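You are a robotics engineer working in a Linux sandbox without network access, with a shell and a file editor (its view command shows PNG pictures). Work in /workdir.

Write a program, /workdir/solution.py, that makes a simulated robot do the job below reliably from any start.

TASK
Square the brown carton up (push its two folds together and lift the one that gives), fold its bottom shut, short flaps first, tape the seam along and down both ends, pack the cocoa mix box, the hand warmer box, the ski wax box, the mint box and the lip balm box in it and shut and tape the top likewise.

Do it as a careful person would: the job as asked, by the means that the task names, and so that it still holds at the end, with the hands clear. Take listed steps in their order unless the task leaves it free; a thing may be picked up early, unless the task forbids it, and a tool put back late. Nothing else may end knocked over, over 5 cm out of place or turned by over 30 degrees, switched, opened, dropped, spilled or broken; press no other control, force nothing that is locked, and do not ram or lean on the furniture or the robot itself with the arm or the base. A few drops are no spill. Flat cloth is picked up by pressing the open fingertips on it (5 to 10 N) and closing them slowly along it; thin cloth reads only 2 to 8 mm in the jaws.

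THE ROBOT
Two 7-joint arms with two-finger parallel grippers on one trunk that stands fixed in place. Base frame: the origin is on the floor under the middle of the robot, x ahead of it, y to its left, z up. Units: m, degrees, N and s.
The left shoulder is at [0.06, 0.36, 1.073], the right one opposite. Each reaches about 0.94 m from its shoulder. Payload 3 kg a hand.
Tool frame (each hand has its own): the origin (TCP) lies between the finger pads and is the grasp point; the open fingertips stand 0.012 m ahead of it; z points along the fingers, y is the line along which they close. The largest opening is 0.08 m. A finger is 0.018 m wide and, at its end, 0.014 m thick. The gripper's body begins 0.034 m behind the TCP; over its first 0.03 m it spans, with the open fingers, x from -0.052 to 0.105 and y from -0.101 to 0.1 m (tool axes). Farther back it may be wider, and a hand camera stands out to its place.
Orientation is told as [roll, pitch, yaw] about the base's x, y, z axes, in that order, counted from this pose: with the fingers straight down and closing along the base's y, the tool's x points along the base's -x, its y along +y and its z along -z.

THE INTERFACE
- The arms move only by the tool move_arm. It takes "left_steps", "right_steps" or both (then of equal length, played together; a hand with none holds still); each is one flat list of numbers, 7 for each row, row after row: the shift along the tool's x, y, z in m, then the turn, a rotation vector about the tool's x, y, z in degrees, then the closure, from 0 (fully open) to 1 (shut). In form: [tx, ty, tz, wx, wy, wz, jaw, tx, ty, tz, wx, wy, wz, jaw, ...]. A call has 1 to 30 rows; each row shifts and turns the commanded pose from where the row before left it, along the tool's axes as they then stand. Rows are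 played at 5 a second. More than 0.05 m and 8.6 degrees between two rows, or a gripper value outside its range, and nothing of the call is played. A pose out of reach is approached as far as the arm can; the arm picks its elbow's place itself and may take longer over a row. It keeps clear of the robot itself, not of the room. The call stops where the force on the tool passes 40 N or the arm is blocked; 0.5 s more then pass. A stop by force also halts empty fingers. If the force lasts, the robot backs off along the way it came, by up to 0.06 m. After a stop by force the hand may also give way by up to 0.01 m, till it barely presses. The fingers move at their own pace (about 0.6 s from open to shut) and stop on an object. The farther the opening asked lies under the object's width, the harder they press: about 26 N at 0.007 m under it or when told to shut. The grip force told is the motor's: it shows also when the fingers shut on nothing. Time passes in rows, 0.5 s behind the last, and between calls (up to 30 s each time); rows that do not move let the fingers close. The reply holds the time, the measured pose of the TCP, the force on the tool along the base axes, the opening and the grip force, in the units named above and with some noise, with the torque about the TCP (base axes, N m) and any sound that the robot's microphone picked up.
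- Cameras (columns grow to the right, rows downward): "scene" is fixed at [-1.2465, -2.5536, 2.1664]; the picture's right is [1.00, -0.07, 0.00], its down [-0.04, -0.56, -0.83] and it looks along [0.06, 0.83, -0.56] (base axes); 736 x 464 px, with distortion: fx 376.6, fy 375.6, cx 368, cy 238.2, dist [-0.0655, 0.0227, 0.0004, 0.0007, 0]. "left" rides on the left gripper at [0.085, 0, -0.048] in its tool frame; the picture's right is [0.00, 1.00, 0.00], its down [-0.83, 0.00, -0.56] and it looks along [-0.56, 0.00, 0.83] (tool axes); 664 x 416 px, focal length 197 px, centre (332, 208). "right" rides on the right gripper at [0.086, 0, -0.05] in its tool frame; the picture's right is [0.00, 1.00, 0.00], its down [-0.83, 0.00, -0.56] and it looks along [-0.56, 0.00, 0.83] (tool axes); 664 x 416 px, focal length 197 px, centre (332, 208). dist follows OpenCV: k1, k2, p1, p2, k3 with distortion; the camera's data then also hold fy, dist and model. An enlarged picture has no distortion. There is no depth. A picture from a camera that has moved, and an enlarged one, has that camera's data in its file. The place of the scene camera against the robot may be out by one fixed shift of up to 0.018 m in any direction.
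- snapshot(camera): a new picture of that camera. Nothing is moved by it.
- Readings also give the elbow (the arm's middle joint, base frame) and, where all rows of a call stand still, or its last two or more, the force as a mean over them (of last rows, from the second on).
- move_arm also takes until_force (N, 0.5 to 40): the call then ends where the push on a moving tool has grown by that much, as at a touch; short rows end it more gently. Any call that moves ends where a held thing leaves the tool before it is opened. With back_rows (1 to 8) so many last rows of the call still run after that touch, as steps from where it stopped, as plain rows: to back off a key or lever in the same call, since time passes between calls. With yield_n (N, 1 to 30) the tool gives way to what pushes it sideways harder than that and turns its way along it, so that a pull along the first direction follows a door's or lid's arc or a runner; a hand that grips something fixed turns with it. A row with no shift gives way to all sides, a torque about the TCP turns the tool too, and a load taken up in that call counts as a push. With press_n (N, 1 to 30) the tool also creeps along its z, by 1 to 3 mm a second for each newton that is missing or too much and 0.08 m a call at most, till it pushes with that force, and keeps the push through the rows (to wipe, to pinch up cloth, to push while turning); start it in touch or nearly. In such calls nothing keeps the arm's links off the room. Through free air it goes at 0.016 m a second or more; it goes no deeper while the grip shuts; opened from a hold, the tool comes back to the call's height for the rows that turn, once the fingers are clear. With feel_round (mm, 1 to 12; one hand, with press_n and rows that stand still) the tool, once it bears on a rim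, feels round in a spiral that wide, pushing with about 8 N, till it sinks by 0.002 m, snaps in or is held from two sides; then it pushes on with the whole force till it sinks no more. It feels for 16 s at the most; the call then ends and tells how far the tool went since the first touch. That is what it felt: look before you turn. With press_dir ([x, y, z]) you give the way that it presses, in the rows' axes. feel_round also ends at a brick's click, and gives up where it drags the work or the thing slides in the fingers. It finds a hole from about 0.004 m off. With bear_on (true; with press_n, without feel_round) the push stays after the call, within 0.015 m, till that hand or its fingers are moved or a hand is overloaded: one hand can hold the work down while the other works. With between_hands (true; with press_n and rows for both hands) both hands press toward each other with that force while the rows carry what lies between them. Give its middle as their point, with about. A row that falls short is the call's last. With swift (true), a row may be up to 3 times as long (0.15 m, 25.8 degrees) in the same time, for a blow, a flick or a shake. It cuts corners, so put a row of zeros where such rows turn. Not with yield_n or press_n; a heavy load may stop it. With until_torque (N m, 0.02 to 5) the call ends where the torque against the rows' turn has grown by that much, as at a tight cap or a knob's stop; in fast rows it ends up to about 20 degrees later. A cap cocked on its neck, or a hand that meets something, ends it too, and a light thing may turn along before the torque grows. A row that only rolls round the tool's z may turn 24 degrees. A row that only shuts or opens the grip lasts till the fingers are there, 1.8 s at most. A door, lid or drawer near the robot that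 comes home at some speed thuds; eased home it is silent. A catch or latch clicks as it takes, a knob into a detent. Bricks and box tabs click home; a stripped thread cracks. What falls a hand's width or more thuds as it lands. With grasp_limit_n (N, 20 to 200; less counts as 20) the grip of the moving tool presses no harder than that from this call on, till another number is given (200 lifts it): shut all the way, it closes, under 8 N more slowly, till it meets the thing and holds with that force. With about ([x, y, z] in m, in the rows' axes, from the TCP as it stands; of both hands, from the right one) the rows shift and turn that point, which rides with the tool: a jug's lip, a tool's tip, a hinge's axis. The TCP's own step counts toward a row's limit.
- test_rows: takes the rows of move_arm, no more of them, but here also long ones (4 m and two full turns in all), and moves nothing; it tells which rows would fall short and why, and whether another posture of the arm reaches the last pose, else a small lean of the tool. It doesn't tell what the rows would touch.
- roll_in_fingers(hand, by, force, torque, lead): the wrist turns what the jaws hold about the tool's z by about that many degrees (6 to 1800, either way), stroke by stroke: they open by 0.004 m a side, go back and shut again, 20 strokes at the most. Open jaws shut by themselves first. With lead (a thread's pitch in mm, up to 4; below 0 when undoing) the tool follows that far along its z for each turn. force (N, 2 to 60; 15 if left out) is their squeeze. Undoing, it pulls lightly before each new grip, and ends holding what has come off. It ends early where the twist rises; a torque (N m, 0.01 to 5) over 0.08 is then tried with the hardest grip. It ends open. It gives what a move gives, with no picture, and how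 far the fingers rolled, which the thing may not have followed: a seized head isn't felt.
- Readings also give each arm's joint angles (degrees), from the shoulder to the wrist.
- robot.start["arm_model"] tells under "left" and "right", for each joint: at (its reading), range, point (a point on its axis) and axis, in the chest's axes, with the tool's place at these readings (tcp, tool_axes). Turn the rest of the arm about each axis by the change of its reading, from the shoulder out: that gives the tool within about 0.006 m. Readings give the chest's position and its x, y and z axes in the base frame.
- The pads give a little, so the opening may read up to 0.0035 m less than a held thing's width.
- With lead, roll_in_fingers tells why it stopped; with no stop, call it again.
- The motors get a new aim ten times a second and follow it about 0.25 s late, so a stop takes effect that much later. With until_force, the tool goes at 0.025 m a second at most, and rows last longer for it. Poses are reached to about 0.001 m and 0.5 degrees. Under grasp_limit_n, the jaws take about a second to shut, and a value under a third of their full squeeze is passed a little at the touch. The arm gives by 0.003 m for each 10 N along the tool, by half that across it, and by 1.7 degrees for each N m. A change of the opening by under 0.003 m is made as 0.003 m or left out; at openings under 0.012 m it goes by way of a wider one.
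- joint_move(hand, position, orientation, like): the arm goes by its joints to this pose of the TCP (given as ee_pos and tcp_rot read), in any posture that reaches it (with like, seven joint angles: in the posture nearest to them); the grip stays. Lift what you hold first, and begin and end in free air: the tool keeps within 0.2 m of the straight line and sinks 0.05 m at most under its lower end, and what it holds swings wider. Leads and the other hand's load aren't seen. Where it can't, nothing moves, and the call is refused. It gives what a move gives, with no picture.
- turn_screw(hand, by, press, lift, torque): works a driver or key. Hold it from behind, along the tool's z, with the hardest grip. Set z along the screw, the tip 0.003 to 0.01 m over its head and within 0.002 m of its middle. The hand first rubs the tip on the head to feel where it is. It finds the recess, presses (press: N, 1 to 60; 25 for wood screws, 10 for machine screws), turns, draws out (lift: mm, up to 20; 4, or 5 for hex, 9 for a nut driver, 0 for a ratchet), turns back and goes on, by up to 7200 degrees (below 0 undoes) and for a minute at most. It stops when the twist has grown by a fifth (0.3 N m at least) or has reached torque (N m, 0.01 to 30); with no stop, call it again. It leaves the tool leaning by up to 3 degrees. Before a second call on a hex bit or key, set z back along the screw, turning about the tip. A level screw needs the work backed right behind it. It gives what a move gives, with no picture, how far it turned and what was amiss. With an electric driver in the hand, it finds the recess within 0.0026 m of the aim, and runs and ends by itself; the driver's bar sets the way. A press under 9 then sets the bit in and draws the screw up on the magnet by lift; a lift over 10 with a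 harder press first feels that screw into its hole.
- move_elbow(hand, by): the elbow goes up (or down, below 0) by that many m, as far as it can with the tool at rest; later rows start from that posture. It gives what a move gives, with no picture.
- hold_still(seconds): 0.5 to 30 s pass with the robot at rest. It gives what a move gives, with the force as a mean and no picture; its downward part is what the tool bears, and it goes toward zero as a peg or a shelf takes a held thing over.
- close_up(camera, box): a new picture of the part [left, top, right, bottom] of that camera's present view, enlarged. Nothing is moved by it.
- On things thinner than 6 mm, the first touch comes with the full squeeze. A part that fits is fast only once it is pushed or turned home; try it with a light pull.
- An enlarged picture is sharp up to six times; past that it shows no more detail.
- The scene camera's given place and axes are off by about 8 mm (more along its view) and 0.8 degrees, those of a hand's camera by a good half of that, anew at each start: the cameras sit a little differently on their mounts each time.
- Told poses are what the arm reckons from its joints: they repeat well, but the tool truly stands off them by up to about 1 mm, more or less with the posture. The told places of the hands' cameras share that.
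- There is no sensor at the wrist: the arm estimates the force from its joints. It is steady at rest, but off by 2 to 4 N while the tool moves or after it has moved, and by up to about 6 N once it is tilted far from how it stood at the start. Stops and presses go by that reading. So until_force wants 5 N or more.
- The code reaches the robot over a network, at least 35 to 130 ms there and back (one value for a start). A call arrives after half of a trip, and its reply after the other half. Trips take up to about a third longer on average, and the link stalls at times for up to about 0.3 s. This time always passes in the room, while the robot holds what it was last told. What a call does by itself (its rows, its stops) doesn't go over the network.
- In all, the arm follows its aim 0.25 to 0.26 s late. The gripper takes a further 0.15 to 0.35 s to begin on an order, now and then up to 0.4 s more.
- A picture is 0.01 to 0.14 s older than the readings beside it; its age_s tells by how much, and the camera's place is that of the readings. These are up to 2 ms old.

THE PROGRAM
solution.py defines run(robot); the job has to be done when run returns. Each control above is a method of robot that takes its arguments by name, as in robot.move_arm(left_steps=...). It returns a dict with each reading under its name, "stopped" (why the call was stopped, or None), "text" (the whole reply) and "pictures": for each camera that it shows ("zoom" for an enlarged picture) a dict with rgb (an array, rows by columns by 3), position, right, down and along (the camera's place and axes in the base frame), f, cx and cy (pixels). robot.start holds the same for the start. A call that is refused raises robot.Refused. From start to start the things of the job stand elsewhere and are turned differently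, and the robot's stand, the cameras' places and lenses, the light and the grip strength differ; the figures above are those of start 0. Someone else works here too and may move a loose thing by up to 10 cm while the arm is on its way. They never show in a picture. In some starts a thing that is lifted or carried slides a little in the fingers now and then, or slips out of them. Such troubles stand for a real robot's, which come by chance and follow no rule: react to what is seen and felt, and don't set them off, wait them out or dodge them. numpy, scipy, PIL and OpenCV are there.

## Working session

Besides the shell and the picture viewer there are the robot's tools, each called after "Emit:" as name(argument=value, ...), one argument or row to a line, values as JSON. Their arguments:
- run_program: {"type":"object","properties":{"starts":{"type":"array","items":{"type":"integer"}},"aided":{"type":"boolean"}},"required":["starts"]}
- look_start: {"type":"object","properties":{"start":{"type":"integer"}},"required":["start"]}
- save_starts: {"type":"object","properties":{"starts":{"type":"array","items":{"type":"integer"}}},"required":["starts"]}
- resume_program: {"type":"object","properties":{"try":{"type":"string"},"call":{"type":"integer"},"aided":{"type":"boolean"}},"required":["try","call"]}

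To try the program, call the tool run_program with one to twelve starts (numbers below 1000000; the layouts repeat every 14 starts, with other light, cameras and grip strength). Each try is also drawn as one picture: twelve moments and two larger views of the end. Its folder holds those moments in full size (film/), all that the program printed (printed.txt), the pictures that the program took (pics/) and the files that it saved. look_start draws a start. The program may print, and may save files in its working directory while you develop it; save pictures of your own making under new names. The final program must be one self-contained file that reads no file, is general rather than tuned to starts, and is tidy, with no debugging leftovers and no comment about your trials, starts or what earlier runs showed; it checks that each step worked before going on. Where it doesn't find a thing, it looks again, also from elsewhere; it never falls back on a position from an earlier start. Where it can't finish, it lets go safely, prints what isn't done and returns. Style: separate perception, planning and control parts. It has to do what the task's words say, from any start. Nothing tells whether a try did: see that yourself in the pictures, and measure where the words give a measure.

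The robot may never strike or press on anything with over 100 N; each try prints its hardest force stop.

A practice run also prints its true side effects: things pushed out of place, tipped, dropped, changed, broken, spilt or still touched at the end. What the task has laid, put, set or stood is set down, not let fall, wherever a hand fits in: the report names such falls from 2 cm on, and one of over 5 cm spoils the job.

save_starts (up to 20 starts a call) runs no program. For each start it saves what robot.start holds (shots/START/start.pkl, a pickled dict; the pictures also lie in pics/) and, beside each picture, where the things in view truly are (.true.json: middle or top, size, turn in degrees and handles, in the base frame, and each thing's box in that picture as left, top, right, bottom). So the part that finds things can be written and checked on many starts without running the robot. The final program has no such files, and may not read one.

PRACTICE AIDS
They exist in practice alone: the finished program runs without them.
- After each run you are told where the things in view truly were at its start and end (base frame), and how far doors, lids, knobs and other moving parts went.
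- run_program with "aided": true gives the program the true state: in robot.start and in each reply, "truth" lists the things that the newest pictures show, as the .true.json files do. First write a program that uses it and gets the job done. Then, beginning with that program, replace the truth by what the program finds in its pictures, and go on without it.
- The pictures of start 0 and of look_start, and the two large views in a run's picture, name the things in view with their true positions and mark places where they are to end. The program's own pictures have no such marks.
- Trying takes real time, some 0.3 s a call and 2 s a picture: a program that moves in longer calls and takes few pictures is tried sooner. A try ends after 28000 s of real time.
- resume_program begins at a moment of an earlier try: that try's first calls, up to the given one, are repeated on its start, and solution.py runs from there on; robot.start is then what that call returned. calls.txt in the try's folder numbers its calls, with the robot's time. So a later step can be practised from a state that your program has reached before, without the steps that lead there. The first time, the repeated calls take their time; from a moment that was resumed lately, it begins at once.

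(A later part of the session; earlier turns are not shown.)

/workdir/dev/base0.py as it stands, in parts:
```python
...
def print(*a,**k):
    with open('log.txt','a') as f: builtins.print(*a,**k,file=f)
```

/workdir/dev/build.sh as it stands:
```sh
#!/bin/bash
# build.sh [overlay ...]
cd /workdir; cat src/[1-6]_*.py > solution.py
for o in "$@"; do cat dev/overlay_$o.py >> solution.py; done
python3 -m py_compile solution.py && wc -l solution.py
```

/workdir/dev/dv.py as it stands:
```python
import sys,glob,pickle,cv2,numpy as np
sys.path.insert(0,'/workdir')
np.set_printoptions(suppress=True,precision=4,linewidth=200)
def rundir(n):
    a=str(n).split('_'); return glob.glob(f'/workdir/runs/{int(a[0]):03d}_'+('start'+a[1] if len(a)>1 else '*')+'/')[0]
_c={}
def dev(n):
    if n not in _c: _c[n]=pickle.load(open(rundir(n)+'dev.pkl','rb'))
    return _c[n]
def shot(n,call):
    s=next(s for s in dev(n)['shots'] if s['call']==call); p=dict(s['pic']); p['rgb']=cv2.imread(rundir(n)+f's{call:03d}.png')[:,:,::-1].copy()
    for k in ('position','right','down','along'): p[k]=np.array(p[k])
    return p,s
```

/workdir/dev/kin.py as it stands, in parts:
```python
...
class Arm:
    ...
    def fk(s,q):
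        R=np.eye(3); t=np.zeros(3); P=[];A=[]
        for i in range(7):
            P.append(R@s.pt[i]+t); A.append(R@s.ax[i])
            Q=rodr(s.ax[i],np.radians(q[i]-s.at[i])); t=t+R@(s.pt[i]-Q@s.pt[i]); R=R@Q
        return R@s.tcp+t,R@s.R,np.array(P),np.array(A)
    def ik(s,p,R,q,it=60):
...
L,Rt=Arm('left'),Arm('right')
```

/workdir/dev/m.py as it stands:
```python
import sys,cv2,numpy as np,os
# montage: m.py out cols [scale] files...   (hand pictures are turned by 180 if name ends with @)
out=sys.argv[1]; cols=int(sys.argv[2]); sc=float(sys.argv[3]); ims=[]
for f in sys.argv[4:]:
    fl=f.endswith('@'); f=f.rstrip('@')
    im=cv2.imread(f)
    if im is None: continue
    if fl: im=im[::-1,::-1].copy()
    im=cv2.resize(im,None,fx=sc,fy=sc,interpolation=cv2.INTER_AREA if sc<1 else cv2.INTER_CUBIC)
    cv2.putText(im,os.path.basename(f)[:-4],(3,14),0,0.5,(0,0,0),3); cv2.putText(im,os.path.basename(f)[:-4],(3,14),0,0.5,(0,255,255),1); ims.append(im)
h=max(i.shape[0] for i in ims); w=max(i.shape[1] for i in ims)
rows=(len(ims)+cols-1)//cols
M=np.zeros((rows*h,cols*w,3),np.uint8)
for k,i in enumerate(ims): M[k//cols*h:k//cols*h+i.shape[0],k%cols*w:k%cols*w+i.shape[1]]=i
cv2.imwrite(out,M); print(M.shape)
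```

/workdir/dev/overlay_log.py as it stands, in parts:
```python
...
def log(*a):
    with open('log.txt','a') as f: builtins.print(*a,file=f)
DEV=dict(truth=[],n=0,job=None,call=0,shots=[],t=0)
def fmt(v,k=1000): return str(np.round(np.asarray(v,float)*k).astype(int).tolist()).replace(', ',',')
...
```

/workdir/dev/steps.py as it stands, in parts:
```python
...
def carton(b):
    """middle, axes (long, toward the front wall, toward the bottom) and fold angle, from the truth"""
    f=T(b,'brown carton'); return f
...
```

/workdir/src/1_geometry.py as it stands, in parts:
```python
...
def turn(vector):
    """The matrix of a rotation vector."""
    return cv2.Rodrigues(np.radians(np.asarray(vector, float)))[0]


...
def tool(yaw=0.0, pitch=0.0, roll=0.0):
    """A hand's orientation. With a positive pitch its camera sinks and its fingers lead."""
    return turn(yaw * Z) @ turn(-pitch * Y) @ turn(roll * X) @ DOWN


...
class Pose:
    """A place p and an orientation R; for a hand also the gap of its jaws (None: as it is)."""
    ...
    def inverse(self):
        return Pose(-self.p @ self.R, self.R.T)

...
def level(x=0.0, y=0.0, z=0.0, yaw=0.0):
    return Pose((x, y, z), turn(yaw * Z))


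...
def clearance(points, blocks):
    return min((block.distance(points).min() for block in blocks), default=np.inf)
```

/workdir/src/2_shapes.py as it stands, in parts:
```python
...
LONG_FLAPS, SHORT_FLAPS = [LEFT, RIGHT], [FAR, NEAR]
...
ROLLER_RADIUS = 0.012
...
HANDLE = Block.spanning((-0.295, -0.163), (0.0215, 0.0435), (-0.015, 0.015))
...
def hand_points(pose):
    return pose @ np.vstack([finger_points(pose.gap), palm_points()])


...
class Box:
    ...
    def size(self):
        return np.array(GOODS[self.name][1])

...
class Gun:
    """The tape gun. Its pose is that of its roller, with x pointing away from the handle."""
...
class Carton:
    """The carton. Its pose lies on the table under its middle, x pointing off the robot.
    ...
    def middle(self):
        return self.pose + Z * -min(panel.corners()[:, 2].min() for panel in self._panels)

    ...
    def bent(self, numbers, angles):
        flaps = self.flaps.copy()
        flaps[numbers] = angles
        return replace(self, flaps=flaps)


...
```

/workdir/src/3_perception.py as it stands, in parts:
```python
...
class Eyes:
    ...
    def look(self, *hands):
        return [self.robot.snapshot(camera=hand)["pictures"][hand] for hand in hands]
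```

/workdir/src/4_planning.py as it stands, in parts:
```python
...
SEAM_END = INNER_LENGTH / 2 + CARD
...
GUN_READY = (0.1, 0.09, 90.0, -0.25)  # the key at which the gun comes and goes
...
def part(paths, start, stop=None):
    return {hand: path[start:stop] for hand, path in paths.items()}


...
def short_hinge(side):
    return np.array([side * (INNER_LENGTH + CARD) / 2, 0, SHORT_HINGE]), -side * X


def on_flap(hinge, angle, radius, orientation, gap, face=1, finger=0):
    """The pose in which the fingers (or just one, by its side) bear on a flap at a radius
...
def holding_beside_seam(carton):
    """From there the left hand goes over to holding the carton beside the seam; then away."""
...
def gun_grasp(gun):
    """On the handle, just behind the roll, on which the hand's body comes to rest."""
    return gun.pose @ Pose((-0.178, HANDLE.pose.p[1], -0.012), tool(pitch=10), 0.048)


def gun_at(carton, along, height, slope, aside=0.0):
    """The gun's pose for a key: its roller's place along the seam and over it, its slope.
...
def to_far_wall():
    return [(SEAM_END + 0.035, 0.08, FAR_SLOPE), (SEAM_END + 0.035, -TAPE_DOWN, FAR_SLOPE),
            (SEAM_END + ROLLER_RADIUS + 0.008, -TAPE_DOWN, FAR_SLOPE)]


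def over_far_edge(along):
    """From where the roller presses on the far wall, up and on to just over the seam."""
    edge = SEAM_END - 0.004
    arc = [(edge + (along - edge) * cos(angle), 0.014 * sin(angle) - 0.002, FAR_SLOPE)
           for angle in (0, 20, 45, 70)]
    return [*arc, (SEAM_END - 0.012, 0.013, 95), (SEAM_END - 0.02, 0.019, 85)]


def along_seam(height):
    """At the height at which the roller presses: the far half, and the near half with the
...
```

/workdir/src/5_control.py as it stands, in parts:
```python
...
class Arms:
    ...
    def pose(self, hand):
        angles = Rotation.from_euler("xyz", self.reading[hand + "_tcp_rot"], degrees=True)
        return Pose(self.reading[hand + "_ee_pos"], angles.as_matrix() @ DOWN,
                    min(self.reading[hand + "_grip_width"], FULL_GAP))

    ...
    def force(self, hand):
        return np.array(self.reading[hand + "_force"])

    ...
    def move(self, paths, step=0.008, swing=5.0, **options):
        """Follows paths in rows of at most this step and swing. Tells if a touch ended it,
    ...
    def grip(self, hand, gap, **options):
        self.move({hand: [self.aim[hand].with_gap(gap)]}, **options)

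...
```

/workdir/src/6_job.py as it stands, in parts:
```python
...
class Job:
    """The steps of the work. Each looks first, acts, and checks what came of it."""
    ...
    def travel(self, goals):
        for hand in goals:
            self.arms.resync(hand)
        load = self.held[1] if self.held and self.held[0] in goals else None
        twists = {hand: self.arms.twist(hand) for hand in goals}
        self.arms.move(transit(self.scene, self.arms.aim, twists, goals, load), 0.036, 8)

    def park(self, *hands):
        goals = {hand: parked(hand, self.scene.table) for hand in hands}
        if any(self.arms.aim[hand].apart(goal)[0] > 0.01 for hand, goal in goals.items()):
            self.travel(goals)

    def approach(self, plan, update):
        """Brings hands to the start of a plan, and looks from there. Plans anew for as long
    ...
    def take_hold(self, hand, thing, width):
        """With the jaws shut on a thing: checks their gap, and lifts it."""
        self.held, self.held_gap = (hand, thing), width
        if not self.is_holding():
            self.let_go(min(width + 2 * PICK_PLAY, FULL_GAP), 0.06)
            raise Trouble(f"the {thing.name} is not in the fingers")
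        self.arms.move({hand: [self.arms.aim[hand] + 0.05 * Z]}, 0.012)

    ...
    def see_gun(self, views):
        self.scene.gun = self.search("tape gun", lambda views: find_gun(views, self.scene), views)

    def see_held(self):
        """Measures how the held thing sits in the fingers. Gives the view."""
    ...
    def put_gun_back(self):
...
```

View /workdir/v/a.png

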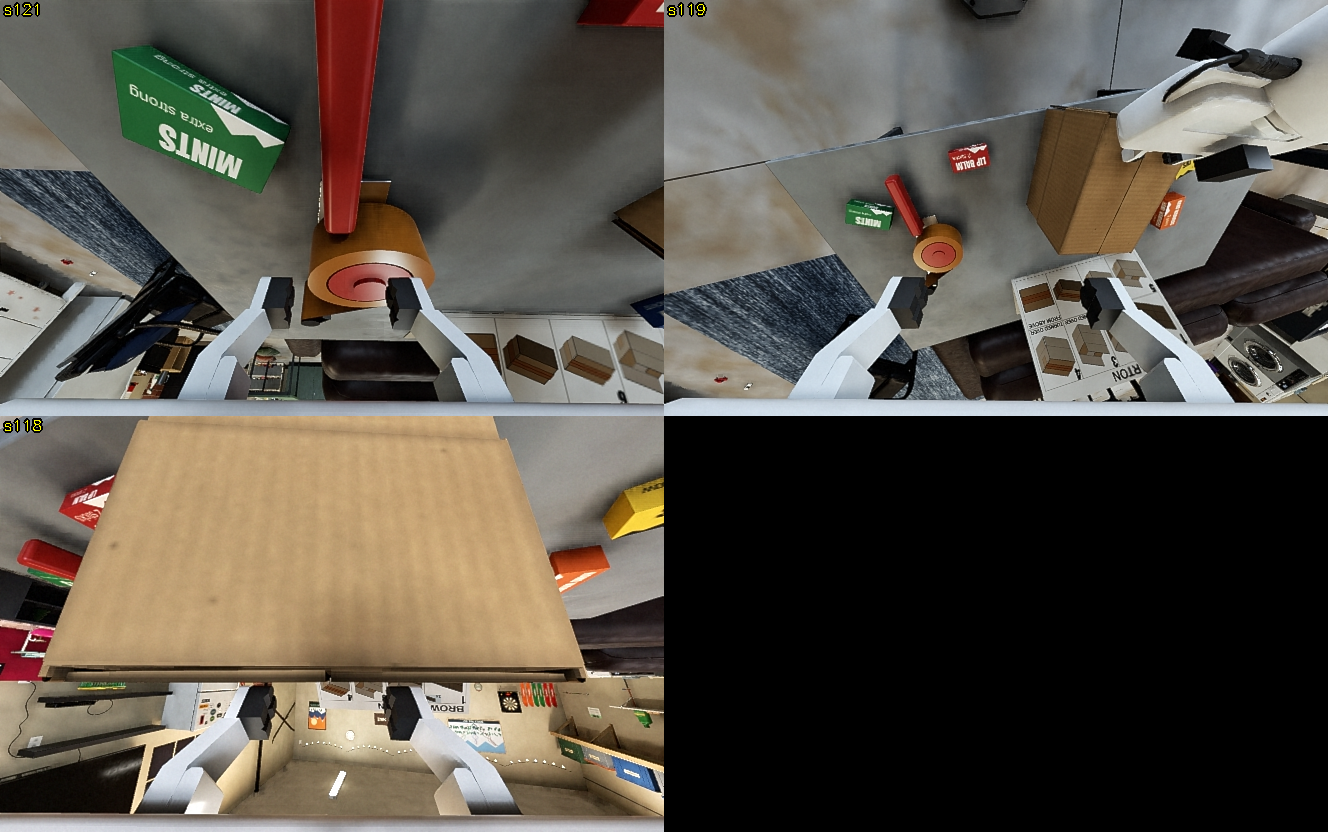

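```bash
cd /workdir; awk '/== tape the bottom/{f=1} /== tip the/{f=0} f' runs/051_start6/log.txt | grep "lay_strip" | sed 's/\]w\([0-9]*\).*\(heard.*\)/]w\1 \2/; s/\]w\([0-9]*\) [^h]*$/]w\1/' | cut -c1-110; echo; awk '/== tape the top/{f++} f==1' runs/051_start6/log.txt | grep "lay_strip" | sed 's/\]w\([0-9]*\).*\(heard.*\)/]w\1 \2/; s/\]w\([0-9]*\) [^h]*$/]w\1/' | cut -c1-110; grep PROBE runs/054*/log.txt | cut -c1-330
```

```text
  136 t303.9 lay_strip>travel r[744,-323,1184]F[-1,0,-5]w22
  137 t306.3 lay_strip>guide r[892,-103,1162]F[0,0,-5]w22
  139 t310.0 lay_strip>guide r[878,-100,1025]F[-2,0,-4]w22
  140 t311.3 lay_strip>press r[877,-99,1025]F[-1,1,-5]w22
  141 t312.7 lay_strip>press r[874,-100,1025]F[0,1,-4]w22
  142 t314.0 lay_strip>press r[872,-99,1025]F[0,1,-4]w22
  143 t315.4 lay_strip>press r[871,-98,1025]F[0,0,-4]w22
  144 t316.8 lay_strip>press r[869,-97,1025]F[-2,0,-5]w22
  145 t318.1 lay_strip>press r[866,-97,1025]F[-1,0,-4]w22
  146 t319.5 lay_strip>press r[865,-97,1025]F[-1,0,-4]w22
  147 t320.8 lay_strip>press r[864,-97,1025]F[2,0,-5]w22
  148 t322.2 lay_strip>press r[863,-97,1025]F[4,-1,-4]w22
  149 t323.8 lay_strip>guide r[860,-97,1035]F[4,-1,-6]w22 heard: rip
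  150 t330.3 lay_strip>guide r[787,-77,1117]F[-2,1,-4]w22 heard: rip
  151 t331.9 lay_strip>press r[787,-76,1116]F[-1,0,-2]w22
  152 t333.2 lay_strip>press r[788,-76,1114]F[-2,-1,-3]w22
  153 t334.6 lay_strip>press r[787,-76,1113]F[-2,1,-3]w22
  154 t336.0 lay_strip>press r[788,-76,1111]F[-2,1,-3]w22
  155 t337.3 lay_strip>press r[788,-76,1110]F[-2,1,-2]w22
  156 t338.7 lay_strip>press r[788,-76,1110]F[-1,1,3]w22 heard: rip
  157 t340.1 lay_strip>press r[788,-76,1110]F[0,1,5]w22
  158 t344.2 lay_strip>guide r[690,-51,1110]F[-1,0,4]w22 heard: rip, rip, rip
  159 t346.0 tape>lay_strip l[589,-38,972]F[-6,0,0]w55
  160 t349.7 tape>lay_strip l[688,4,948]F[-2,0,1]w0
  161 t351.3 tape>lay_strip l[688,4,935]F[-4,-1,18]w0
  162 t357.9 lay_strip>guide r[493,-1,1088]F[-1,2,0]w22 heard: rip, rip, rip, rip
  163 t361.8 lay_strip>guide r[412,20,1020]F[-1,0,-5]w22
  164 t363.2 lay_strip>press r[414,19,1020]F[-2,1,-4]w22
  165 t364.6 lay_strip>press r[416,19,1019]F[-5,2,-4]w22
  166 t365.9 lay_strip>press r[417,19,1019]F[-7,3,-5]w22 heard: rip
  167 t367.3 lay_strip>press r[418,19,1019]F[-8,2,-4]w22
  168 t370.1 lay_strip>guide r[420,18,973]F[-5,1,-4]w22 heard: rip
  169 t372.0 lay_strip>guide r[480,3,1025]F[-10,2,0]w22 heard: snap
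  170 t375.4 lay_strip>guide r[448,12,1153]F[-2,1,-5]w22
  171 t379.5 lay_strip>guide r[746,-324,1186]F[-1,1,-4]w22
  172 t381.5 tape>lay_strip l[696,33,1014]F[-2,-3,0]w0

  359 t770.2 lay_strip>travel r[718,-328,1114]F[-1,0,-5]w22
  360 t772.5 lay_strip>guide r[871,-112,1091]F[-2,1,-4]w22
  362 t776.2 lay_strip>guide r[857,-110,953]F[-1,0,-5]w22
  363 t777.5 lay_strip>press r[855,-109,954]F[-1,1,-5]w22
  364 t778.9 lay_strip>press r[853,-109,954]F[1,0,-4]w22
  365 t780.3 lay_strip>press r[851,-108,954]F[0,0,-6]w22
  366 t781.6 lay_strip>press r[849,-108,954]F[0,1,-5]w22
  367 t783.0 lay_strip>press r[847,-107,954]F[-1,0,-3]w22
  368 t784.4 lay_strip>press r[845,-106,954]F[1,-1,-2]w22
  369 t785.7 lay_strip>press r[844,-106,954]F[3,-1,-2]w22
  370 t787.3 lay_strip>guide r[842,-106,964]F[2,-1,-4]w22 heard: rip, snap, rip
  371 t793.8 lay_strip>guide r[770,-85,1044]F[-1,0,-4]w22 heard: rip
  372 t794.6 lay_strip>guide r[766,-84,1045]F[0,0,-4]w22
  373 t796.0 lay_strip>press r[766,-84,1044]F[0,1,-4]w22
  374 t797.3 lay_strip>press r[765,-84,1043]F[0,1,-4]w22
  375 t798.7 lay_strip>press r[766,-83,1041]F[-2,1,-3]w22
  376 t800.2 lay_strip>press r[765,-83,1040]F[-2,0,-3]w22
  377 t801.6 lay_strip>press r[766,-83,1038]F[-2,1,-2]w22
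  378 t803.0 lay_strip>press r[766,-84,1037]F[-1,0,-1]w22
  379 t804.3 lay_strip>press r[766,-84,1037]F[-1,-1,4]w22 heard: rip
  380 t808.5 lay_strip>guide r[668,-56,1037]F[0,0,2]w22 heard: rip, rip, rip
  381 t810.4 tape>lay_strip l[572,-41,899]F[-3,-1,0]w55
  382 t814.2 tape>lay_strip l[671,0,876]F[-1,-2,0]w0
  383 t815.7 tape>lay_strip l[671,-1,861]F[-6,-1,16]w0
  384 t822.3 lay_strip>guide r[472,0,1014]F[0,0,0]w22 heard: rip, rip, rip, rip
  385 t826.3 lay_strip>guide r[392,23,945]F[0,1,-4]w22
  386 t827.6 lay_strip>press r[394,22,945]F[-1,1,-4]w22
  387 t829.0 lay_strip>press r[396,21,946]F[-2,1,-4]w22
  388 t830.4 lay_strip>press r[397,21,945]F[-4,2,-3]w22
  389 t831.7 lay_strip>press r[398,21,945]F[-7,2,-3]w22 heard: rip
  390 t834.5 lay_strip>guide r[399,21,899]F[-5,0,-4]w22 heard: rip, snap, rip
  391 t836.4 lay_strip>guide r[460,4,951]F[-6,2,-5]w22 heard: snap
  392 t840.0 lay_strip>guide r[428,13,1080]F[-2,2,-4]w22
  393 t844.1 lay_strip>guide r[719,-330,1115]F[-1,2,-5]w22
  394 t846.1 tape>lay_strip l[679,28,940]F[-1,-2,-1]w0
PROBE skew -2.0936704362339884
PROBE (0.13175, -0.05, 103) 0 3.0:F-0.3 w22.0  | 4.5:F-0.5 w22.0  | 6.0:F1.1 w22.0  | 7.5:F2.0 w22.0  | 9.0:F1.9 w22.2  | 10.5:F2.0 w22.2  | 12.0:F3.0 w22.4  | 13.5:F3.5 w22.6  | roll F2.7 w22.6  | roll F1.3 w22.6 
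PROBE (0.13175, -0.05, 103) 2.3 3.0:F0.1 w22.0  | 4.5:F1.9 w22.0  | 6.0:F4.2 w22.0  | roll F3.0 w22.0  | roll F3.0 w22.0 
PROBE (0.13175, -0.05, 103) -2.3 3.0:F0.4 w22.0  | 4.5:F0.9 w22.0  | 6.0:F2.1 w22.0  | 7.5:F3.3 w22.0  | roll F2.4 w22.0  | roll F0.9 w22.0 
PROBE (0.13175, -0.05, 103) -4.6 3.0:F0.7 w22.0  | 4.5:F3.2 w22.0  | 6.0:F4.0 w22.0  | roll F3.5 w22.0  | roll F4.8 w22.0 
PROBE (0.13175, -0.05, 115) 0 3.0:F0.1 w22.0  | 4.5:F1.5 w22.0  | 6.0:F2.8 w22.0  | 7.5:F2.0 w22.0  | 9.0:F2.0 w22.2  | 10.5:F2.4 w22.4  | 12.0:F3.3 w22.4  | 13.5:F3.1 w22.6  | 15.0:F2.4 w23.0  | 16.5:F2.2 w23.2  | roll F2.4 w23.2  | roll F2.4 w23.2 
PROBE (0.13175, -0.05, 115) -2.3 3.0:F0.8 w22.0  | 4.5:F1.2 w22.0  | 6.0:F3.2 w22.0  | 7.5:F4.3 w22.2  | roll F2.8 w22.2  | roll F2.2 w22.2 
PROBE (0.13175, -0.05, 115) -4.6 3.0:F0.1 w22.0  | 4.5:F1.8 w22.0  | 6.0:F3.2 w22.0  | 7.5:F3.4 w22.2  | roll F2.0 w22.2  | roll F2.0 w22.2 
```

```bash
cd /workdir; cp -r src bak/src_ctx7; cat > dev/overlay_exp.py <<'EOF'


def exp_take(self):
    arms=self.arms
    def plan():
        grasp=gun_grasp(self.scene.gun); f=self.scene.gun.pose.R@X
        return {"right":[grasp+0.08*Z,grasp+0.004*Z,grasp+0.004*Z+0.012*f,grasp+-0.008*Z+0.012*f]}
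    paths=self.approach(plan,self.see_gun)
    arms.move(part(paths,0,1),0.012); arms.move(part(paths,1,2),0.002)
    arms.move(part(paths,2),0.001,until_force=10)
    arms.grip("right",0.0,grasp_limit_n=200)
    self.gun_home=self.gun_home or self.scene.gun.pose
    self.see_gun(self.eyes.look('right'))
    self.take_hold("right",Gun(arms.pose("right").inverse()@self.scene.gun.pose),HANDLE.size[1]); self.see_held()
    g=self.held[1].pose.inverse(); log('PROBE grasp',fmt(g.p,10000),arms.reading['right_grasp_force'])
Job.take_gun=exp_take
def exp_strip(self,carton):
    arms=self.arms; forward=carton.pose.R@X; beside=holding_beside_seam(carton)
    def hand_at(key): return gun_at(carton,*key)@self.held[1].pose.inverse()
    def probe(key,d,n):
        start=hand_at(key); arms.move({'right':[start]},0.008); arms.move({'right':[start]*3}); f0=arms.force('right'); out=[]; got=None
        for k in range(2,n):
            arms.heard=''; arms.move({'right':[start+0.0015*k*d]*4}); p=arms.pose('right'); F=-(arms.force('right')-f0)@d
            out.append(f"{k*1.5:.1f}:F{F:.1f} w{p.gap*1000:.1f} {arms.heard[7:]}")
            if got is None and arms.heard: got=k
            if F>9 or (got and k>=got+2): break
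        log('PROBE',key,' | '.join(out)); return 0.0015*k,f0
    def roll(keys,d,f0):
        out=[]
        for key in keys:
            arms.heard=''; arms.move({'right':[hand_at(key)]*3},0.005); out.append(f"F{-(arms.force('right')-f0)@d:.1f} w{arms.pose('right').gap*1000:.1f} {arms.heard[7:]}")
        log('PROBE roll',' | '.join(out))
    self.travel({'right':hand_at(GUN_READY)})
    arms.move({'right':[hand_at(to_far_wall()[0])]},0.03); self.see_held()
    S=110; a0=SEAM_END+ROLLER_RADIUS+0.006
    arms.move({'right':[hand_at((k[0],k[1],S)) for k in to_far_wall()]},0.012)
    g,f0=probe((a0,-0.052,S),-forward,18); a=a0-g
    roll([(a,h,S) for h in (-0.042,-0.032,-0.022,-0.012,-0.004)],-forward,f0)
    self.see_held()
    keys=over_far_edge(SEAM_END+ROLLER_RADIUS-0.001); arms.move({'right':[hand_at(k) for k in keys]},0.005)
    g,f0=probe(keys[-1],-Z,14); far_half,near_half=along_seam(keys[-1][1]-g+0.0015)
    roll(far_half,-Z,f0)
    arms.move(part(beside,0,1),0.01); arms.move(part(beside,1,4),0.03,8); arms.move(part(beside,4,5),0.005)
    DEV['q']=1; S=3
    arms.move({'right':[hand_at(k) for k in near_half]},0.007,6); a0=near_half[-1][0]
    g,f0=probe((a0,-0.012,S),forward,14); a=a0+g
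    roll([(a,h,S) for h in (-0.022,-0.032,-0.042,-0.052)],forward,f0)
    self.see_held()
    roll([(a,-0.052,s) for s in (20,30,40,47,53)],forward,f0)
    for k in [(-SEAM_END-0.045,-0.052,53),(-SEAM_END-0.045,0.07,53),(0,0.07,75),GUN_READY]: arms.move({'right':[hand_at(k)]},0.02)
    self.see_held(); arms.move(part(beside,5),0.015); self.put_gun_back(); self.park('left')
    for x,yaw,p in ((-0.2,0,25),(0.1,0,-25)):
        self.travel({'right':carton.middle@Pose((x,0,0.17),tool(yaw,p),0.08)}); self.eyes.look('right')
    raise SystemExit
Job.lay_strip=exp_strip
EOF
dev/build.sh log truth exp && python3 dev/resume.py 51_3 111
```

```text
1683 solution.py
/workdir/runs/051_start3/ 111 tape the bottom
```

Emit:
resume_program(
  try="051_start3",
  call=111,
  aided=true,
)

```text
start 3: the program ran to its end; ended at 709 s after 269 calls; force stops 1, the hardest at 40 N; side effects: none; picture: runs/055_start3/film.png
truly, at the start (base frame, m): brown carton middle [0.679, 0.067, 0.742], turned -81.0 degrees; cocoa mix box middle [0.898, 0.119, 0.758], turned 177.0 degrees; brown carton inside top [0.635, 0.06, 0.818], turned -81.0 degrees; hand warmer box middle [0.858, 0.254, 0.758], turned 3.0 degrees; ski wax box middle [0.712, 0.27, 0.754], turned 112.0 degrees; mint box middle [0.772, -0.265, 0.752], turned 131.0 degrees; lip balm box middle [0.588, -0.274, 0.751], turned -33.0 degrees; brown carton back bottom flap middle [0.615, -0.095, 0.751], turned to 0.0 degrees (shut 90.0, open 0.0); brown carton back wall middle [0.703, -0.081, 0.751], turned to 178.0 degrees (shut 90.0, open 0.0); brown carton left bottom flap middle [0.59, 0.088, 0.748], turned to 0.0 degrees (shut 90.0, open 0.0); brown carton left wall middle [0.673, 0.102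, 0.748], turned to 2.0 degrees (shut 90.0, open 0.0); brown carton front bottom flap middle [0.591, 0.053, 0.742], turned to 0.0 degrees (shut 90.0, open 0.0); brown carton back top flap middle [0.791, -0.066, 0.751], turned to 0.0 degrees (shut 90.0, open 0.0); red tape gun middle [0.743, -0.401, 0.769], turned 2.0 degrees; brown carton left top flap middle [0.757, 0.116, 0.748], turned to 0.0 degrees (shut 90.0, open 0.0); brown carton front top flap middle [0.767, 0.082, 0.742], turned to 0.0 degrees (shut 90.0, open 0.0)
truly, at the end (base frame, m): brown carton middle [0.681, 0.015, 0.866], turned 167.0 degrees; cocoa mix box middle [0.898, 0.119, 0.758], turned 177.0 degrees; brown carton inside top [0.664, -0.06, 0.911], turned 167.0 degrees; hand warmer box middle [0.858, 0.254, 0.758], turned 3.0 degrees; ski wax box middle [0.712, 0.27, 0.754], turned 112.0 degrees; mint box middle [0.665, -0.5, 0.752], turned -120.0 degrees; lip balm box middle [0.591, -0.275, 0.751], turned -89.0 degrees; brown carton back bottom flap middle [0.649, -0.096, 0.917], turned to 90.2 degrees (shut 90.0, open 0.0); brown carton front bottom flap middle [0.672, -0.022, 0.917], turned to 90.2 degrees (shut 90.0, open 0.0); brown carton right bottom flap middle [0.589, -0.044, 0.913], turned to 89.9 degrees (shut 90.0, open 0.0); brown carton back wall middle [0.64, -0.133, 0.866], turned to 92.3 degrees (shut 90.0, open 0.0); brown carton right wall middle [0.552, -0.034, 0.866], turned to 87.7 degrees (shut 90.0, open 0.0); brown carton back top flap middle [0.641, -0.133, 0.778], turned to 1.1 degrees (shut 90.0, open 0.0); brown carton front top flap middle [0.681, 0.014, 0.778], turned to 1.1 degrees (shut 90.0, open 0.0); brown carton right top flap middle [0.552, -0.034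, 0.782], turned to 0.1 degrees (shut 90.0, open 0.0); red tape gun middle [0.744, -0.392, 0.769], turned 5.0 degrees
truly, parts that move: brown carton back bottom flap turns from 90 (shut) to 0 (open) degrees: 0 at the start, 0 to 90.3 on the way, 90.2 at the end; brown carton back wall turns from 90 (shut) to 0 (open) degrees: 178 at the start, 92.2 to 178 on the way, 92.3 at the end; brown carton left bottom flap turns from 90 (shut) to 0 (open) degrees: 0 at the start, 0 to 90 on the way, 90 at the end; brown carton left wall turns from 90 (shut) to 0 (open) degrees: 2 at the start, 2 to 87.8 on the way, 87.7 at the end; brown carton front bottom flap turns from 90 (shut) to 0 (open) degrees: 0 at the start, 0 to 90.3 on the way, 90.2 at the end; brown carton back top flap turns from 90 (shut) to 0 (open) degrees: 0 at the start, 0 to 2 on the way, 1.1 at the end; brown carton left top flap turns from 90 (shut) to 0 (open) degrees: 0 at the start, 0 to 0 on the way, 0 at the end; brown carton front top flap turns from 90 (shut) to 0 (open) degrees: 0 at the start, 0 to 1.7 on the way, 1.1 at the end
Trying to tape the bottom: the right arm cannot reach a pose.
Trying to tape the bottom: the right arm cannot reach a pose.
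Trying to tape the bottom: the right arm cannot reach a pose.
Trying to tape the bottom: stopped in row 1 (right hand): the force on the tool passed its limit at 40 N (the readings are from after the stop); the commanded pose is now the measured one.
Not done: tape the bottom; tip the carton on its end; stand the carton upright; make room for packing; spread the long top flaps; pack the cocoa mix box; pack the hand warmer box; pack the ski wax box; pack the mint box; pack the lip balm box; fold the short top flaps; fold the long top flaps; tape the top.
```

```bash
cd /workdir; awk '/== tape the bottom/{f++} f==1' runs/055_start3/log.txt | grep -v "exp_strip>probe\|exp_strip>roll" | sed 's/ [bfl][BT ][^h]*\]16[0-9]\/90//' | cut -c1-420 | sed -n 9,60p; grep -n -B3 "passed its limit" runs/055_start3/log.txt | cut -c1-200
```

```text
  120 t275.3 approach>travel r[707,-420,837]F[1,-1,2]w48  [677,11,866]165/90
   see gun: tape gun[886,-447,769] yaw2.0 tilt0 
  122 t276.2 exp_take>approach r[707,-420,837]F[1,-1,2]w48  [677,11,866]165/90
  123 t278.2 tape>exp_take r[707,-420,761]F[-1,0,0]w48  [677,11,866]165/90
  124 t280.0 tape>exp_take r[720,-420,761]F[0,-1,1]w48  [677,11,866]165/90
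  125 t282.7 tape>exp_take r[720,-420,758]F[0,0,0]w48 stopped in row 11 (right hand): the force on the tool changed by as much as was asked; the commanded pose now lies on the row's line, as far along as 
  126 t284.0 exp_take>grip r[720,-420,758]F[-1,0,1]w22
   see gun: tape gun[891,-448,769] yaw2.0 tilt0 
  128 t285.2 is_holding>wait 
  129 t286.8 exp_take>take_hold r[719,-420,807]F[0,0,-3]w22
   see held: tape gun[891,-447,813] yaw2.0 tilt2  moved[0,0,-4] [0,1,0]
PROBE grasp [-1703,335,-112] 19.9
  131 t288.1 attempt>tape l[582,-43,933]F[-3,1,23]w54  [677,11,866]165/90
  132 t292.9 exp_strip>travel r[719,-329,1179]F[1,1,-6]w22  [677,11,866]165/90
  133 t296.2 tape>exp_strip r[868,-110,1159]F[1,2,-3]w22  [678,11,866]165/90
   see held: tape gun[799,-100,1000] yaw161.5 tilt89  moved[0,1,-1] [0,0,0]
  135 t300.2 tape>exp_strip r[872,-111,1013]F[2,3,-4]w22  [677,11,866]165/90
PROBE (0.13175, -0.052, 110) 3.0:F-0.1 w22.0  | 4.5:F0.7 w22.0  | 6.0:F0.2 w22.0  | 7.5:F2.1 w22.0  | 9.0:F2.9 w22.0  | 10.5:F3.2 w22.2  | 12.0:F3.0 w22.2  | 13.5:F3.1 w22.4  | 15.0:F3.3 w22.4  | 16.5:F3.2 w22.6  | 18.0:F4.0 w22.8  | 19.5:F4.6 w23.0  | 21.0:F4.7 w23.0  | 22.5:F4.9 w23.2  | 24.0:F4.8 w23.4  | 25.5:F5.2 w23.6 
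PROBE roll F5.0 w23.6 rip | F3.9 w23.6  | F3.0 w23.6 rip | F3.7 w23.6  | F4.7 w23.6 rip
   see held: tape gun[758,-96,914] yaw168.2 tilt89  moved[1,-2,3] [0,-1,0]
  160 t337.9 tape>exp_strip r[766,-84,1113]F[1,1,-3]w22  [677,11,866]165/90
PROBE (0.09375, 0.019, 85) 3.0:F-1.2 w22.0  | 4.5:F-1.1 w22.0  | 6.0:F-0.3 w22.0  | 7.5:F1.8 w22.0  | 9.0:F7.1 w22.0 rip | 10.5:F10.8 w22.0 
PROBE roll F7.4 w22.0 rip, rip | F9.2 w22.0 rip
  171 t356.2 tape>exp_strip l[573,-40,973]F[-1,0,2]w55  [678,12,866]165/90
  172 t360.0 tape>exp_strip l[672,0,949]F[-3,0,0]w0  [678,12,866]165/90
  173 t361.6 tape>exp_strip l[672,0,935]F[-4,1,15]w0  [678,11,866]165/90
  174 t368.2 tape>exp_strip r[475,-3,1084]F[2,0,2]w22 q[-26,-20,58,147,133,60,4]  [678,11,866]165/90 heard: rip, rip, rip, rip
  175 t372.2 tape>exp_strip r[397,20,1015]F[1,-1,-3]w22 q[-27,-25,72,158,156,66,-30]  [678,11,866]165/90
PROBE (-0.13275, -0.012, 3) 3.0:F0.8 w22.0  | 4.5:F1.1 w22.0  | 6.0:F3.3 w22.0 rip | 7.5:F5.1 w22.0  | 9.0:F6.1 w22.0 
PROBE roll F6.9 w22.0 rip | F4.9 w22.0  | F3.2 w22.0 rip | F3.3 w22.0 
   see held: tape gun[535,-32,867] yaw-15.9 tilt90  moved[2,1,2] [0,-1,0]
PROBE roll F0.1 w22.0  | F0.9 w22.0  | F1.6 w22.0  | F1.3 w22.0  | F0.7 w22.2 snap
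  193 t401.5 tape>exp_strip r[428,11,1025]F[2,0,-6]w22 q[-99,9,136,150,139,49,-20]  [679,11,866]165/90
  194 t403.5 tape>exp_strip r[429,11,1147]F[1,1,-3]w22 q[-100,26,143,144,133,26,-13]  [679,11,866]165/90
  195 t406.6 tape>exp_strip r[645,-48,1165]F[-2,1,-4]w22 q[-102,-10,116,118,107,62,43]  [679,11,866]165/90
  196 t410.3 tape>exp_strip r[719,-329,1182]F[1,1,-5]w22 q[-143,-30,115,100,102,105,64]  [679,11,866]165/90
   see held: tape gun[686,-330,1009] yaw25.2 tilt90  moved[-1,0,-1] [0,0,0]
  198 t412.4 tape>exp_strip l[681,29,1014]F[-2,0,-2]w0 q[-34,58,70,94,2,52,2]  [679,14,866]165/90
  199 t417.4 put_gun_back>travel r[713,-419,808]F[-1,-1,-4]w22 q[-127,-71,112,104,84,58,-51]  [679,14,866]165/90
   see held: tape gun[887,-447,811] yaw1.9 tilt2  moved[1,-1,-6] [0,2,0]
  201 t419.3 exp_strip>put_gun_back r[712,-418,773]F[-1,0,-3]w22 q[-128,-73,116,104,89,54,-53]  [679,14,866]165/90
  202 t422.1 exp_strip>put_gun_back r[712,-418,758]F[-1,-2,-1]w22 q[-129,-74,117,103,90,53,-54]  [679,14,866]165/90 stopped in row 11 (right hand): the force on the tool changed by as much as was asked; the commanded pose now lies on the row's line, as far along as 
  203 t423.3 let_go>grip r[712,-418,758]F[-2,-2,2]w48 q[-129,-74,117,103,90,53,-54]  [679,14,866]165/90
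  204 t425.1 put_gun_back>let_go r[712,-418,838]F[0,0,-1]w48 q[-125,-68,110,107,84,58,-52]  [679,14,866]165/90
   see gun: tape gun[886,-446,769] yaw2.0 tilt0 
  206 t428.1 park>travel l[560,280,1080]F[2,-2,1]w80 q[-101,19,115,125,-19,64,24]  [679,14,866]165/90
  207 t432.8 exp_strip>travel r[461,-9,1036]F[0,-1,2]w80 q[-48,-78,78,130,66,67,18]  [679,14,866]165/90
  209 t435.9 exp_strip>travel r[724,-82,1036]F[-1,-2,1]w80 q[-146,-69,115,26,68,117,28]  [679,14,866]165/90 right hand out of reach, approached as far as the arm can: row 10 (row 10: the arm is stretched; short by 0.028 m and 5.0 degrees)
TROUBLE tape the bottom the right arm cannot reach a pose
== recover (call 209)
  210 t438.7 search>travel l[606,115,1089]F[0,0,-1]w80 q[-100,-20,113,104,32,74,-4] r[562,-220,1090]F[0,-1,0]w80 q[-89,-64,71,117,68,102,-22]  [679,14,866]165/90
   see carton: standing[656,-60,740] yaw-14.8 skew-2.3 [90,90,91,91,2,1,0,-1] 
287-  368 t693.3 tape>exp_take r[707,-418,761]F[-1,-2,1]w48 q[-141,-58,134,104,69,39,-48]  [681,15,866]167/90
288-  369 t695.0 tape>exp_take r[719,-418,762]F[-2,0,2]w48 q[-142,-60,134,101,68,40,-47]  [681,15,866]167/90
289-  370 t697.5 tape>exp_take r[720,-418,757]F[-2,0,4]w48 q[-142,-60,134,101,69,40,-48]  [681,15,866]167/90 stopped in row 9 (right hand): the force on the tool changed by as much as was asked; the c
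290:  371 t698.5 exp_take>grip r[719,-417,758]F[-1,0,1]w29 q[-142,-60,134,101,69,40,-47]  [681,15,866]167/90 stops so far: 1, the hardest at 40 N stopped in row 1 (right hand): the force on the tool p
291:TROUBLE tape the bottom stopped in row 1 (right hand): the force on the tool passed its limit at 40 N (the readings are from after the stop); the commanded pose is now the measured one
```

```bash
cd /workdir; grep -n -B8 -A3 "meet the other" runs/051_start1/log.txt | cut -c1-330 | head -30; python3 - <<'EOF'
import sys; sys.path.insert(0,'dev')
from dv import *
for r in ('51_1','51_6','51_9','51_3'):
    print(r)
    for s in dev(r)['shots']:
        if s['hand']=='left' and s['call']<125: print(' ',s['call'],np.round(s['reading']['left_joint angles']).astype(int),np.round(s['reading']['right_joint angles']).astype(int),np.round(s['reading']['left_elbow'],2),np.round(s['reading']['right_elbow'],2)) if s['call']>60 or s['call']<5 else None
EOF
```

```text
98-  102 t209.7 attempt>spread l[704,95,1027]F[0,-1,1]w80 r[621,-213,1028]F[-2,-1,0]w80 bB-73 fB-74 [682,17,866]166/90
99-  103 t211.5 search>travel l[616,117,1090]F[0,1,0]w80 r[572,-219,1090]F[0,-2,0]w80 bB-73 fB-74 [682,17,866]166/90
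100-   see carton: standing[663,-57,740] yaw-14.5 skew0.2 [-74,-71,0,-1,1,2,-1,0] 
101-== fold the short bottom flaps (call 105, t 211.5)
102-  106 t215.3 approach>travel l[527,-22,1047]F[1,0,1]w24 r[793,-91,1050]F[0,0,0]w24 bB-73 fB-74 [682,17,866]166/90
103-   see there: True 
104-  109 t216.3 approach_carton>approach l[527,-22,1047]F[1,0,1]w20 r[793,-91,1050]F[0,0,0]w20 bB-73 fB-74 [682,17,866]166/90
105-  110 t218.2 attempt>fold_short l[526,-22,977]F[0,0,2]w20 r[793,-91,980]F[0,0,0]w20 bB-73 fB-74 [682,17,866]166/90
106:  111 t221.1 attempt>fold_short l[570,-33,973]F[-4,2,2]w20 r[750,-79,976]F[2,-3,2]w20 bB-73 fB-74 lB34 rB30 [682,17,867]165/90 left hand out of reach, approached as far as the arm can: row 10 (row 10: the arm would meet the other arm; short by 0.005 m and 0.0 degrees)
107-TROUBLE fold the short bottom flaps the left arm cannot reach a pose
108-== recover (call 111)
109-  112 t222.5 _logged_recover>recover r[748,-79,995]F[0,0,0]w20 bB-73 fB-74 lB25 rB28 [685,17,866]165/90
51_1
  2 [ 14   4   5 114   0  63  19] [  3  -1   3 119   0  62   6] [0.16 0.33 1.38] [ 0.14 -0.35  1.39]
  67 [ 18  54  11  73 -12  55 -69] [ 42  43 -50 112  68  57  53] [0.34 0.25 1.2 ] [ 0.29 -0.24  1.27]
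  79 [22 27 11 79  8 73 22] [ 50   0 -55 116  13  68  -2] [0.26 0.26 1.32] [ 0.14 -0.37  1.39]
  82 [-10  60  35  80  71  66 -36] [ 13  41 -35 112 104 107 -50] [0.37 0.37 1.17] [ 0.32 -0.35  1.27]
  93 [  5  10  16 103  10  68  10] [ 44  -5 -32 121  11  63  15] [0.19 0.33 1.37] [ 0.12 -0.36  1.39]
  96 [ 3 30 20 87 22 64 -4] [ 43   7 -30 120  43  47   0] [0.28 0.32 1.31] [ 0.17 -0.32  1.38]
  104 [ 12  10   9 103  12  69   9] [ 56  -5 -44 121  10  63  17] [0.19 0.32 1.37] [ 0.12 -0.37  1.39]
  107 [ 24   2  16 129 -32  25  52] [ 32  59 -35  35  30  91  28] [0.13 0.3  1.39] [ 0.34 -0.24  1.18]
  117 [  4  10  17 103  11  68   9] [ 50  -5 -37 121  11  63  16] [0.19 0.33 1.37] [ 0.12 -0.36  1.39]
  119 [  4  10  17 103  11  68   9] [ 50  -5 -37 121  11  63  16] [0.19 0.33 1.37] [ 0.12 -0.36  1.39]
  122 [ 5 15 16 98  9 70 11] [ 49   0 -38 116  14  65  13] [0.21 0.32 1.36] [ 0.14 -0.34  1.39]
51_6
  2 [  9   4  10 114  -1  63  19] [  6  -1   0 119   0  62   6] [0.16 0.33 1.38] [ 0.14 -0.35  1.39]
  64 [ -7  13  27 101   7  70  10] [-12   0  26 116  14  64  15] [0.2  0.34 1.37] [ 0.14 -0.34  1.39]
  67 [-27  63  40  78  52  80 -31] [-24  31  28 124 104  68 -62] [0.36 0.45 1.16] [ 0.28 -0.42  1.31]
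  78 [ -4  10  26 104   9  68  11] [-15  -5  26 121  16  64  12] [0.19 0.33 1.37] [ 0.12 -0.34  1.39]
  81 [-4 32 30 87 17 63 -2] [-13   7  27 121  35  43   5] [0.29 0.33 1.3 ] [ 0.18 -0.35  1.38]
  89 [  4  10  17 103  10  68  10] [ -5  -4  16 121  15  64  12] [0.19 0.33 1.37] [ 0.12 -0.34  1.39]
  92 [ 16   2  23 129 -31  25  50] [ 16  57  13  34 -10  90  37] [0.13 0.3  1.39] [ 0.35 -0.26  1.18]
  100 [ -8  11  29 104   8  68  11] [ -6  -4  17 120  15  64  13] [0.19 0.34 1.37] [ 0.12 -0.34  1.39]
  117 [ -5  11  27 104   8  68  11] [-14  -4  26 120  15  64  12] [0.2  0.34 1.37] [ 0.12 -0.34  1.39]
  121 [ 20  14  16 118 -58  20  72] [-21  -8  16 127   3  61  -6] [0.19 0.29 1.36] [ 0.1  -0.35  1.4 ]
51_9
  2 [ 14   4   4 114   0  63  19] [  8  -1  -2 119   0  62   6] [0.16 0.33 1.38] [ 0.14 -0.35  1.39]
  66 [ -3  47  26  90 -25  49 -60] [ 16  36 -11 104  40  43  70] [0.34 0.34 1.24] [ 0.31 -0.31  1.28]
  78 [-2 24 30 88  1 71 18] [  6   3   0 113  14  66   8] [0.25 0.33 1.33] [ 0.16 -0.35  1.38]
  81 [-33  61  52  95  60  55 -39] [-12  41   6 102  87  87 -47] [0.35 0.47 1.18] [ 0.32 -0.41  1.26]
  92 [-10  11  32 104   7  68  12] [  2  -4   9 121  15  64  12] [0.2  0.34 1.37] [ 0.12 -0.34  1.39]
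  95 [-10  33  37  88  12  61   2] [  4   6  10 121  37  44   3] [0.29 0.35 1.3 ] [ 0.17 -0.34  1.38]
  103 [ -2  11  24 103   8  68  11] [ 11  -4   0 121  14  64  13] [0.2  0.33 1.37] [ 0.12 -0.35  1.39]
  106 [ 11   3  30 128 -33  26  53] [20 53  0 41  0 86 34] [0.14 0.3  1.39] [ 0.34 -0.26  1.2 ]
  114 [-13  13  37 103   6  68  14] [ 11  -4   0 122  14  63  12] [0.2  0.34 1.37] [ 0.12 -0.35  1.39]
51_3
  2 [ 11   4   7 114   0  62  19] [  8  -1  -1 119   0  62   7] [0.16 0.33 1.38] [ 0.14 -0.35  1.39]
  71 [  2  10  20 104  10  68  10] [-13  -5  24 121  16  64  11] [0.19 0.33 1.37] [ 0.11 -0.34  1.39]
  74 [ 1 30 24 87 21 63 -3] [-11   7  25 120  35  44   5] [0.28 0.32 1.31] [ 0.18 -0.35  1.38]
  82 [  9  10  12 103  11  68   9] [ -2  -4  13 121  15  64  13] [0.19 0.32 1.37] [ 0.12 -0.34  1.39]
  85 [ 22   2  18 128 -31  26  50] [ 15  54  12  38 -10  88  37] [0.13 0.3  1.39] [ 0.35 -0.26  1.19]
  93 [  0  11  21 103   9  68  10] [ -2  -4  13 121  15  63  12] [0.19 0.33 1.37] [ 0.12 -0.34  1.39]
  110 [  2  10  20 104  10  68  10] [ -9  -4  20 121  16  64  12] [0.19 0.33 1.37] [ 0.12 -0.34  1.39]
  114 [ 24  11  12 120 -57  18  70] [-16  -8  11 126   2  62  -6] [0.18 0.29 1.37] [ 0.1  -0.35  1.4 ]
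  118 [ 30  22   4 117 -82  14  95] [-11  -7  15 124  16  65   5] [0.23 0.26 1.33] [ 0.11 -0.35  1.4 ]
```

```bash
cd /workdir; cat > dev/t6.py <<'EOF'
import sys; sys.path.insert(0,'/workdir/dev'); sys.path.insert(0,'/workdir')
import numpy as np
from kin import L,Rt
exec(''.join(open(f'/workdir/src/{n}.py').read() for n in ('1_geometry','2_shapes','4_planning')))
def chain(A,q):
    p,R,P,_=A.fk(q); w=p-0.207*R[:,2]; pts=[P[1],P[3],P[4],w,p-0.1*R[:,2]]
    return np.vstack([np.linspace(a,b,15) for a,b in zip(pts,pts[1:])])
Q={'1':([24,2,16,129,-32,25,52],[32,59,-35,35,30,91,28]),'6':([16,2,23,129,-31,25,50],[16,57,13,34,-10,90,37]),'9':([11,3,30,128,-33,26,53],[20,53,0,41,0,86,34])}
c=Carton(level(0.663,-0.057,0.74,-14.5),'standing')
keys=[(0,0.055),(30,0.055),(60,0.048),(90,0.036),(108,0.036)]
for rl,rr,pl,pr in ((0,0,30,0),(8,8,30,0),(10,0,30,0),(12,12,30,0),(10,10,35,0)):
  out=[]
  for k,(ql,qr) in Q.items():
    ds=[]
    for a,r in keys:
        pL=c.middle@on_flap(short_hinge(-1),a,r,turn(-rl*X)@tool(pitch=pl),0.02); pR=c.middle@on_flap(short_hinge(1),a,r,turn(rr*X)@tool(pitch=pr),0.02)
        ql,e1,_=L.ik(pL.p,pL.R,ql); qr,e2,_=Rt.ik(pR.p,pR.R,qr)
        D=np.linalg.norm(chain(L,ql)[:,None]-chain(Rt,qr)[None],axis=2); i,j=np.unravel_index(D.argmin(),D.shape); ds.append(f"{D.min()*1000:.0f}({i//15}{j//15})"+('!' if e1+e2>0.003 else ''))
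    out.append(' '.join(ds))
  blocks=c.bent(LONG_FLAPS,-72).blocks(); print(rl,rr,pl,' | '.join(out),'clear',[round(1000*clearance(hand_points(p),blocks[:2]+blocks[4:6])) for p in (pL,pR)])
EOF
python3 dev/t6.py
```

```text
0 0 30 186(31) 169(31) 160(21) 166(21) 169(21) | 217(31) 191(31) 173(31) 175(31) 175(31) | 209(31) 185(31) 170(31) 173(31) 174(31) clear [15, 25]
8 8 30 218(31) 201(31) 188(31) 190(31) 190(31) | 248(31) 219(31) 198(31) 196(31) 195(31) | 241(31) 214(31) 195(31) 195(31) 194(31) clear [5, 12]
10 0 30 208(31) 192(31) 181(31) 183(31) 185(31) | 235(31) 210(31) 191(31) 191(31) 190(31) | 229(31) 206(31) 189(31) 189(31) 189(31) clear [2, 25]
12 12 30 232(31) 214(31) 198(31) 197(31) 197(31) | 260(31) 229(31) 206(31) 203(31) 200(31) | 253(31) 225(31) 204(31) 201(31) 199(31) clear [-1, 6]
10 10 35 233(31) 217(31) 203(31) 202(31) 202(31) | 261(31) 232(31) 211(31) 208(31) 206(31) | 255(31) 228(31) 209(31) 206(31) 205(31) clear [0, 9]
```

```bash
cd /workdir; ls runs/055_start3/s2[01]*.png runs/051_start6/s39*.png runs/051_start6/s40*.png| tr '\n' ' '; python3 dev/m.py v/a.png 2 1 runs/055_start3/s208.png runs/055_start3/s211.png runs/055_start3/s212.png runs/055_start3/s131.png runs/055_start3/s130.png
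```

```text
runs/051_start6/s396.png runs/051_start6/s401.png runs/051_start6/s403.png runs/051_start6/s404.png runs/051_start6/s407.png runs/055_start3/s200.png runs/055_start3/s205.png runs/055_start3/s208.png runs/055_start3/s211.png runs/055_start3/s212.png runs/055_start3/s213.png runs/055_start3/s214.png runs/055_start3/s217.png (832, 1328, 3)[ WARN:0@0.035] global loadsave.cpp:275 findDecoder imread_('runs/055_start3/s131.png'): can't open/read file: check file path/integrity
```

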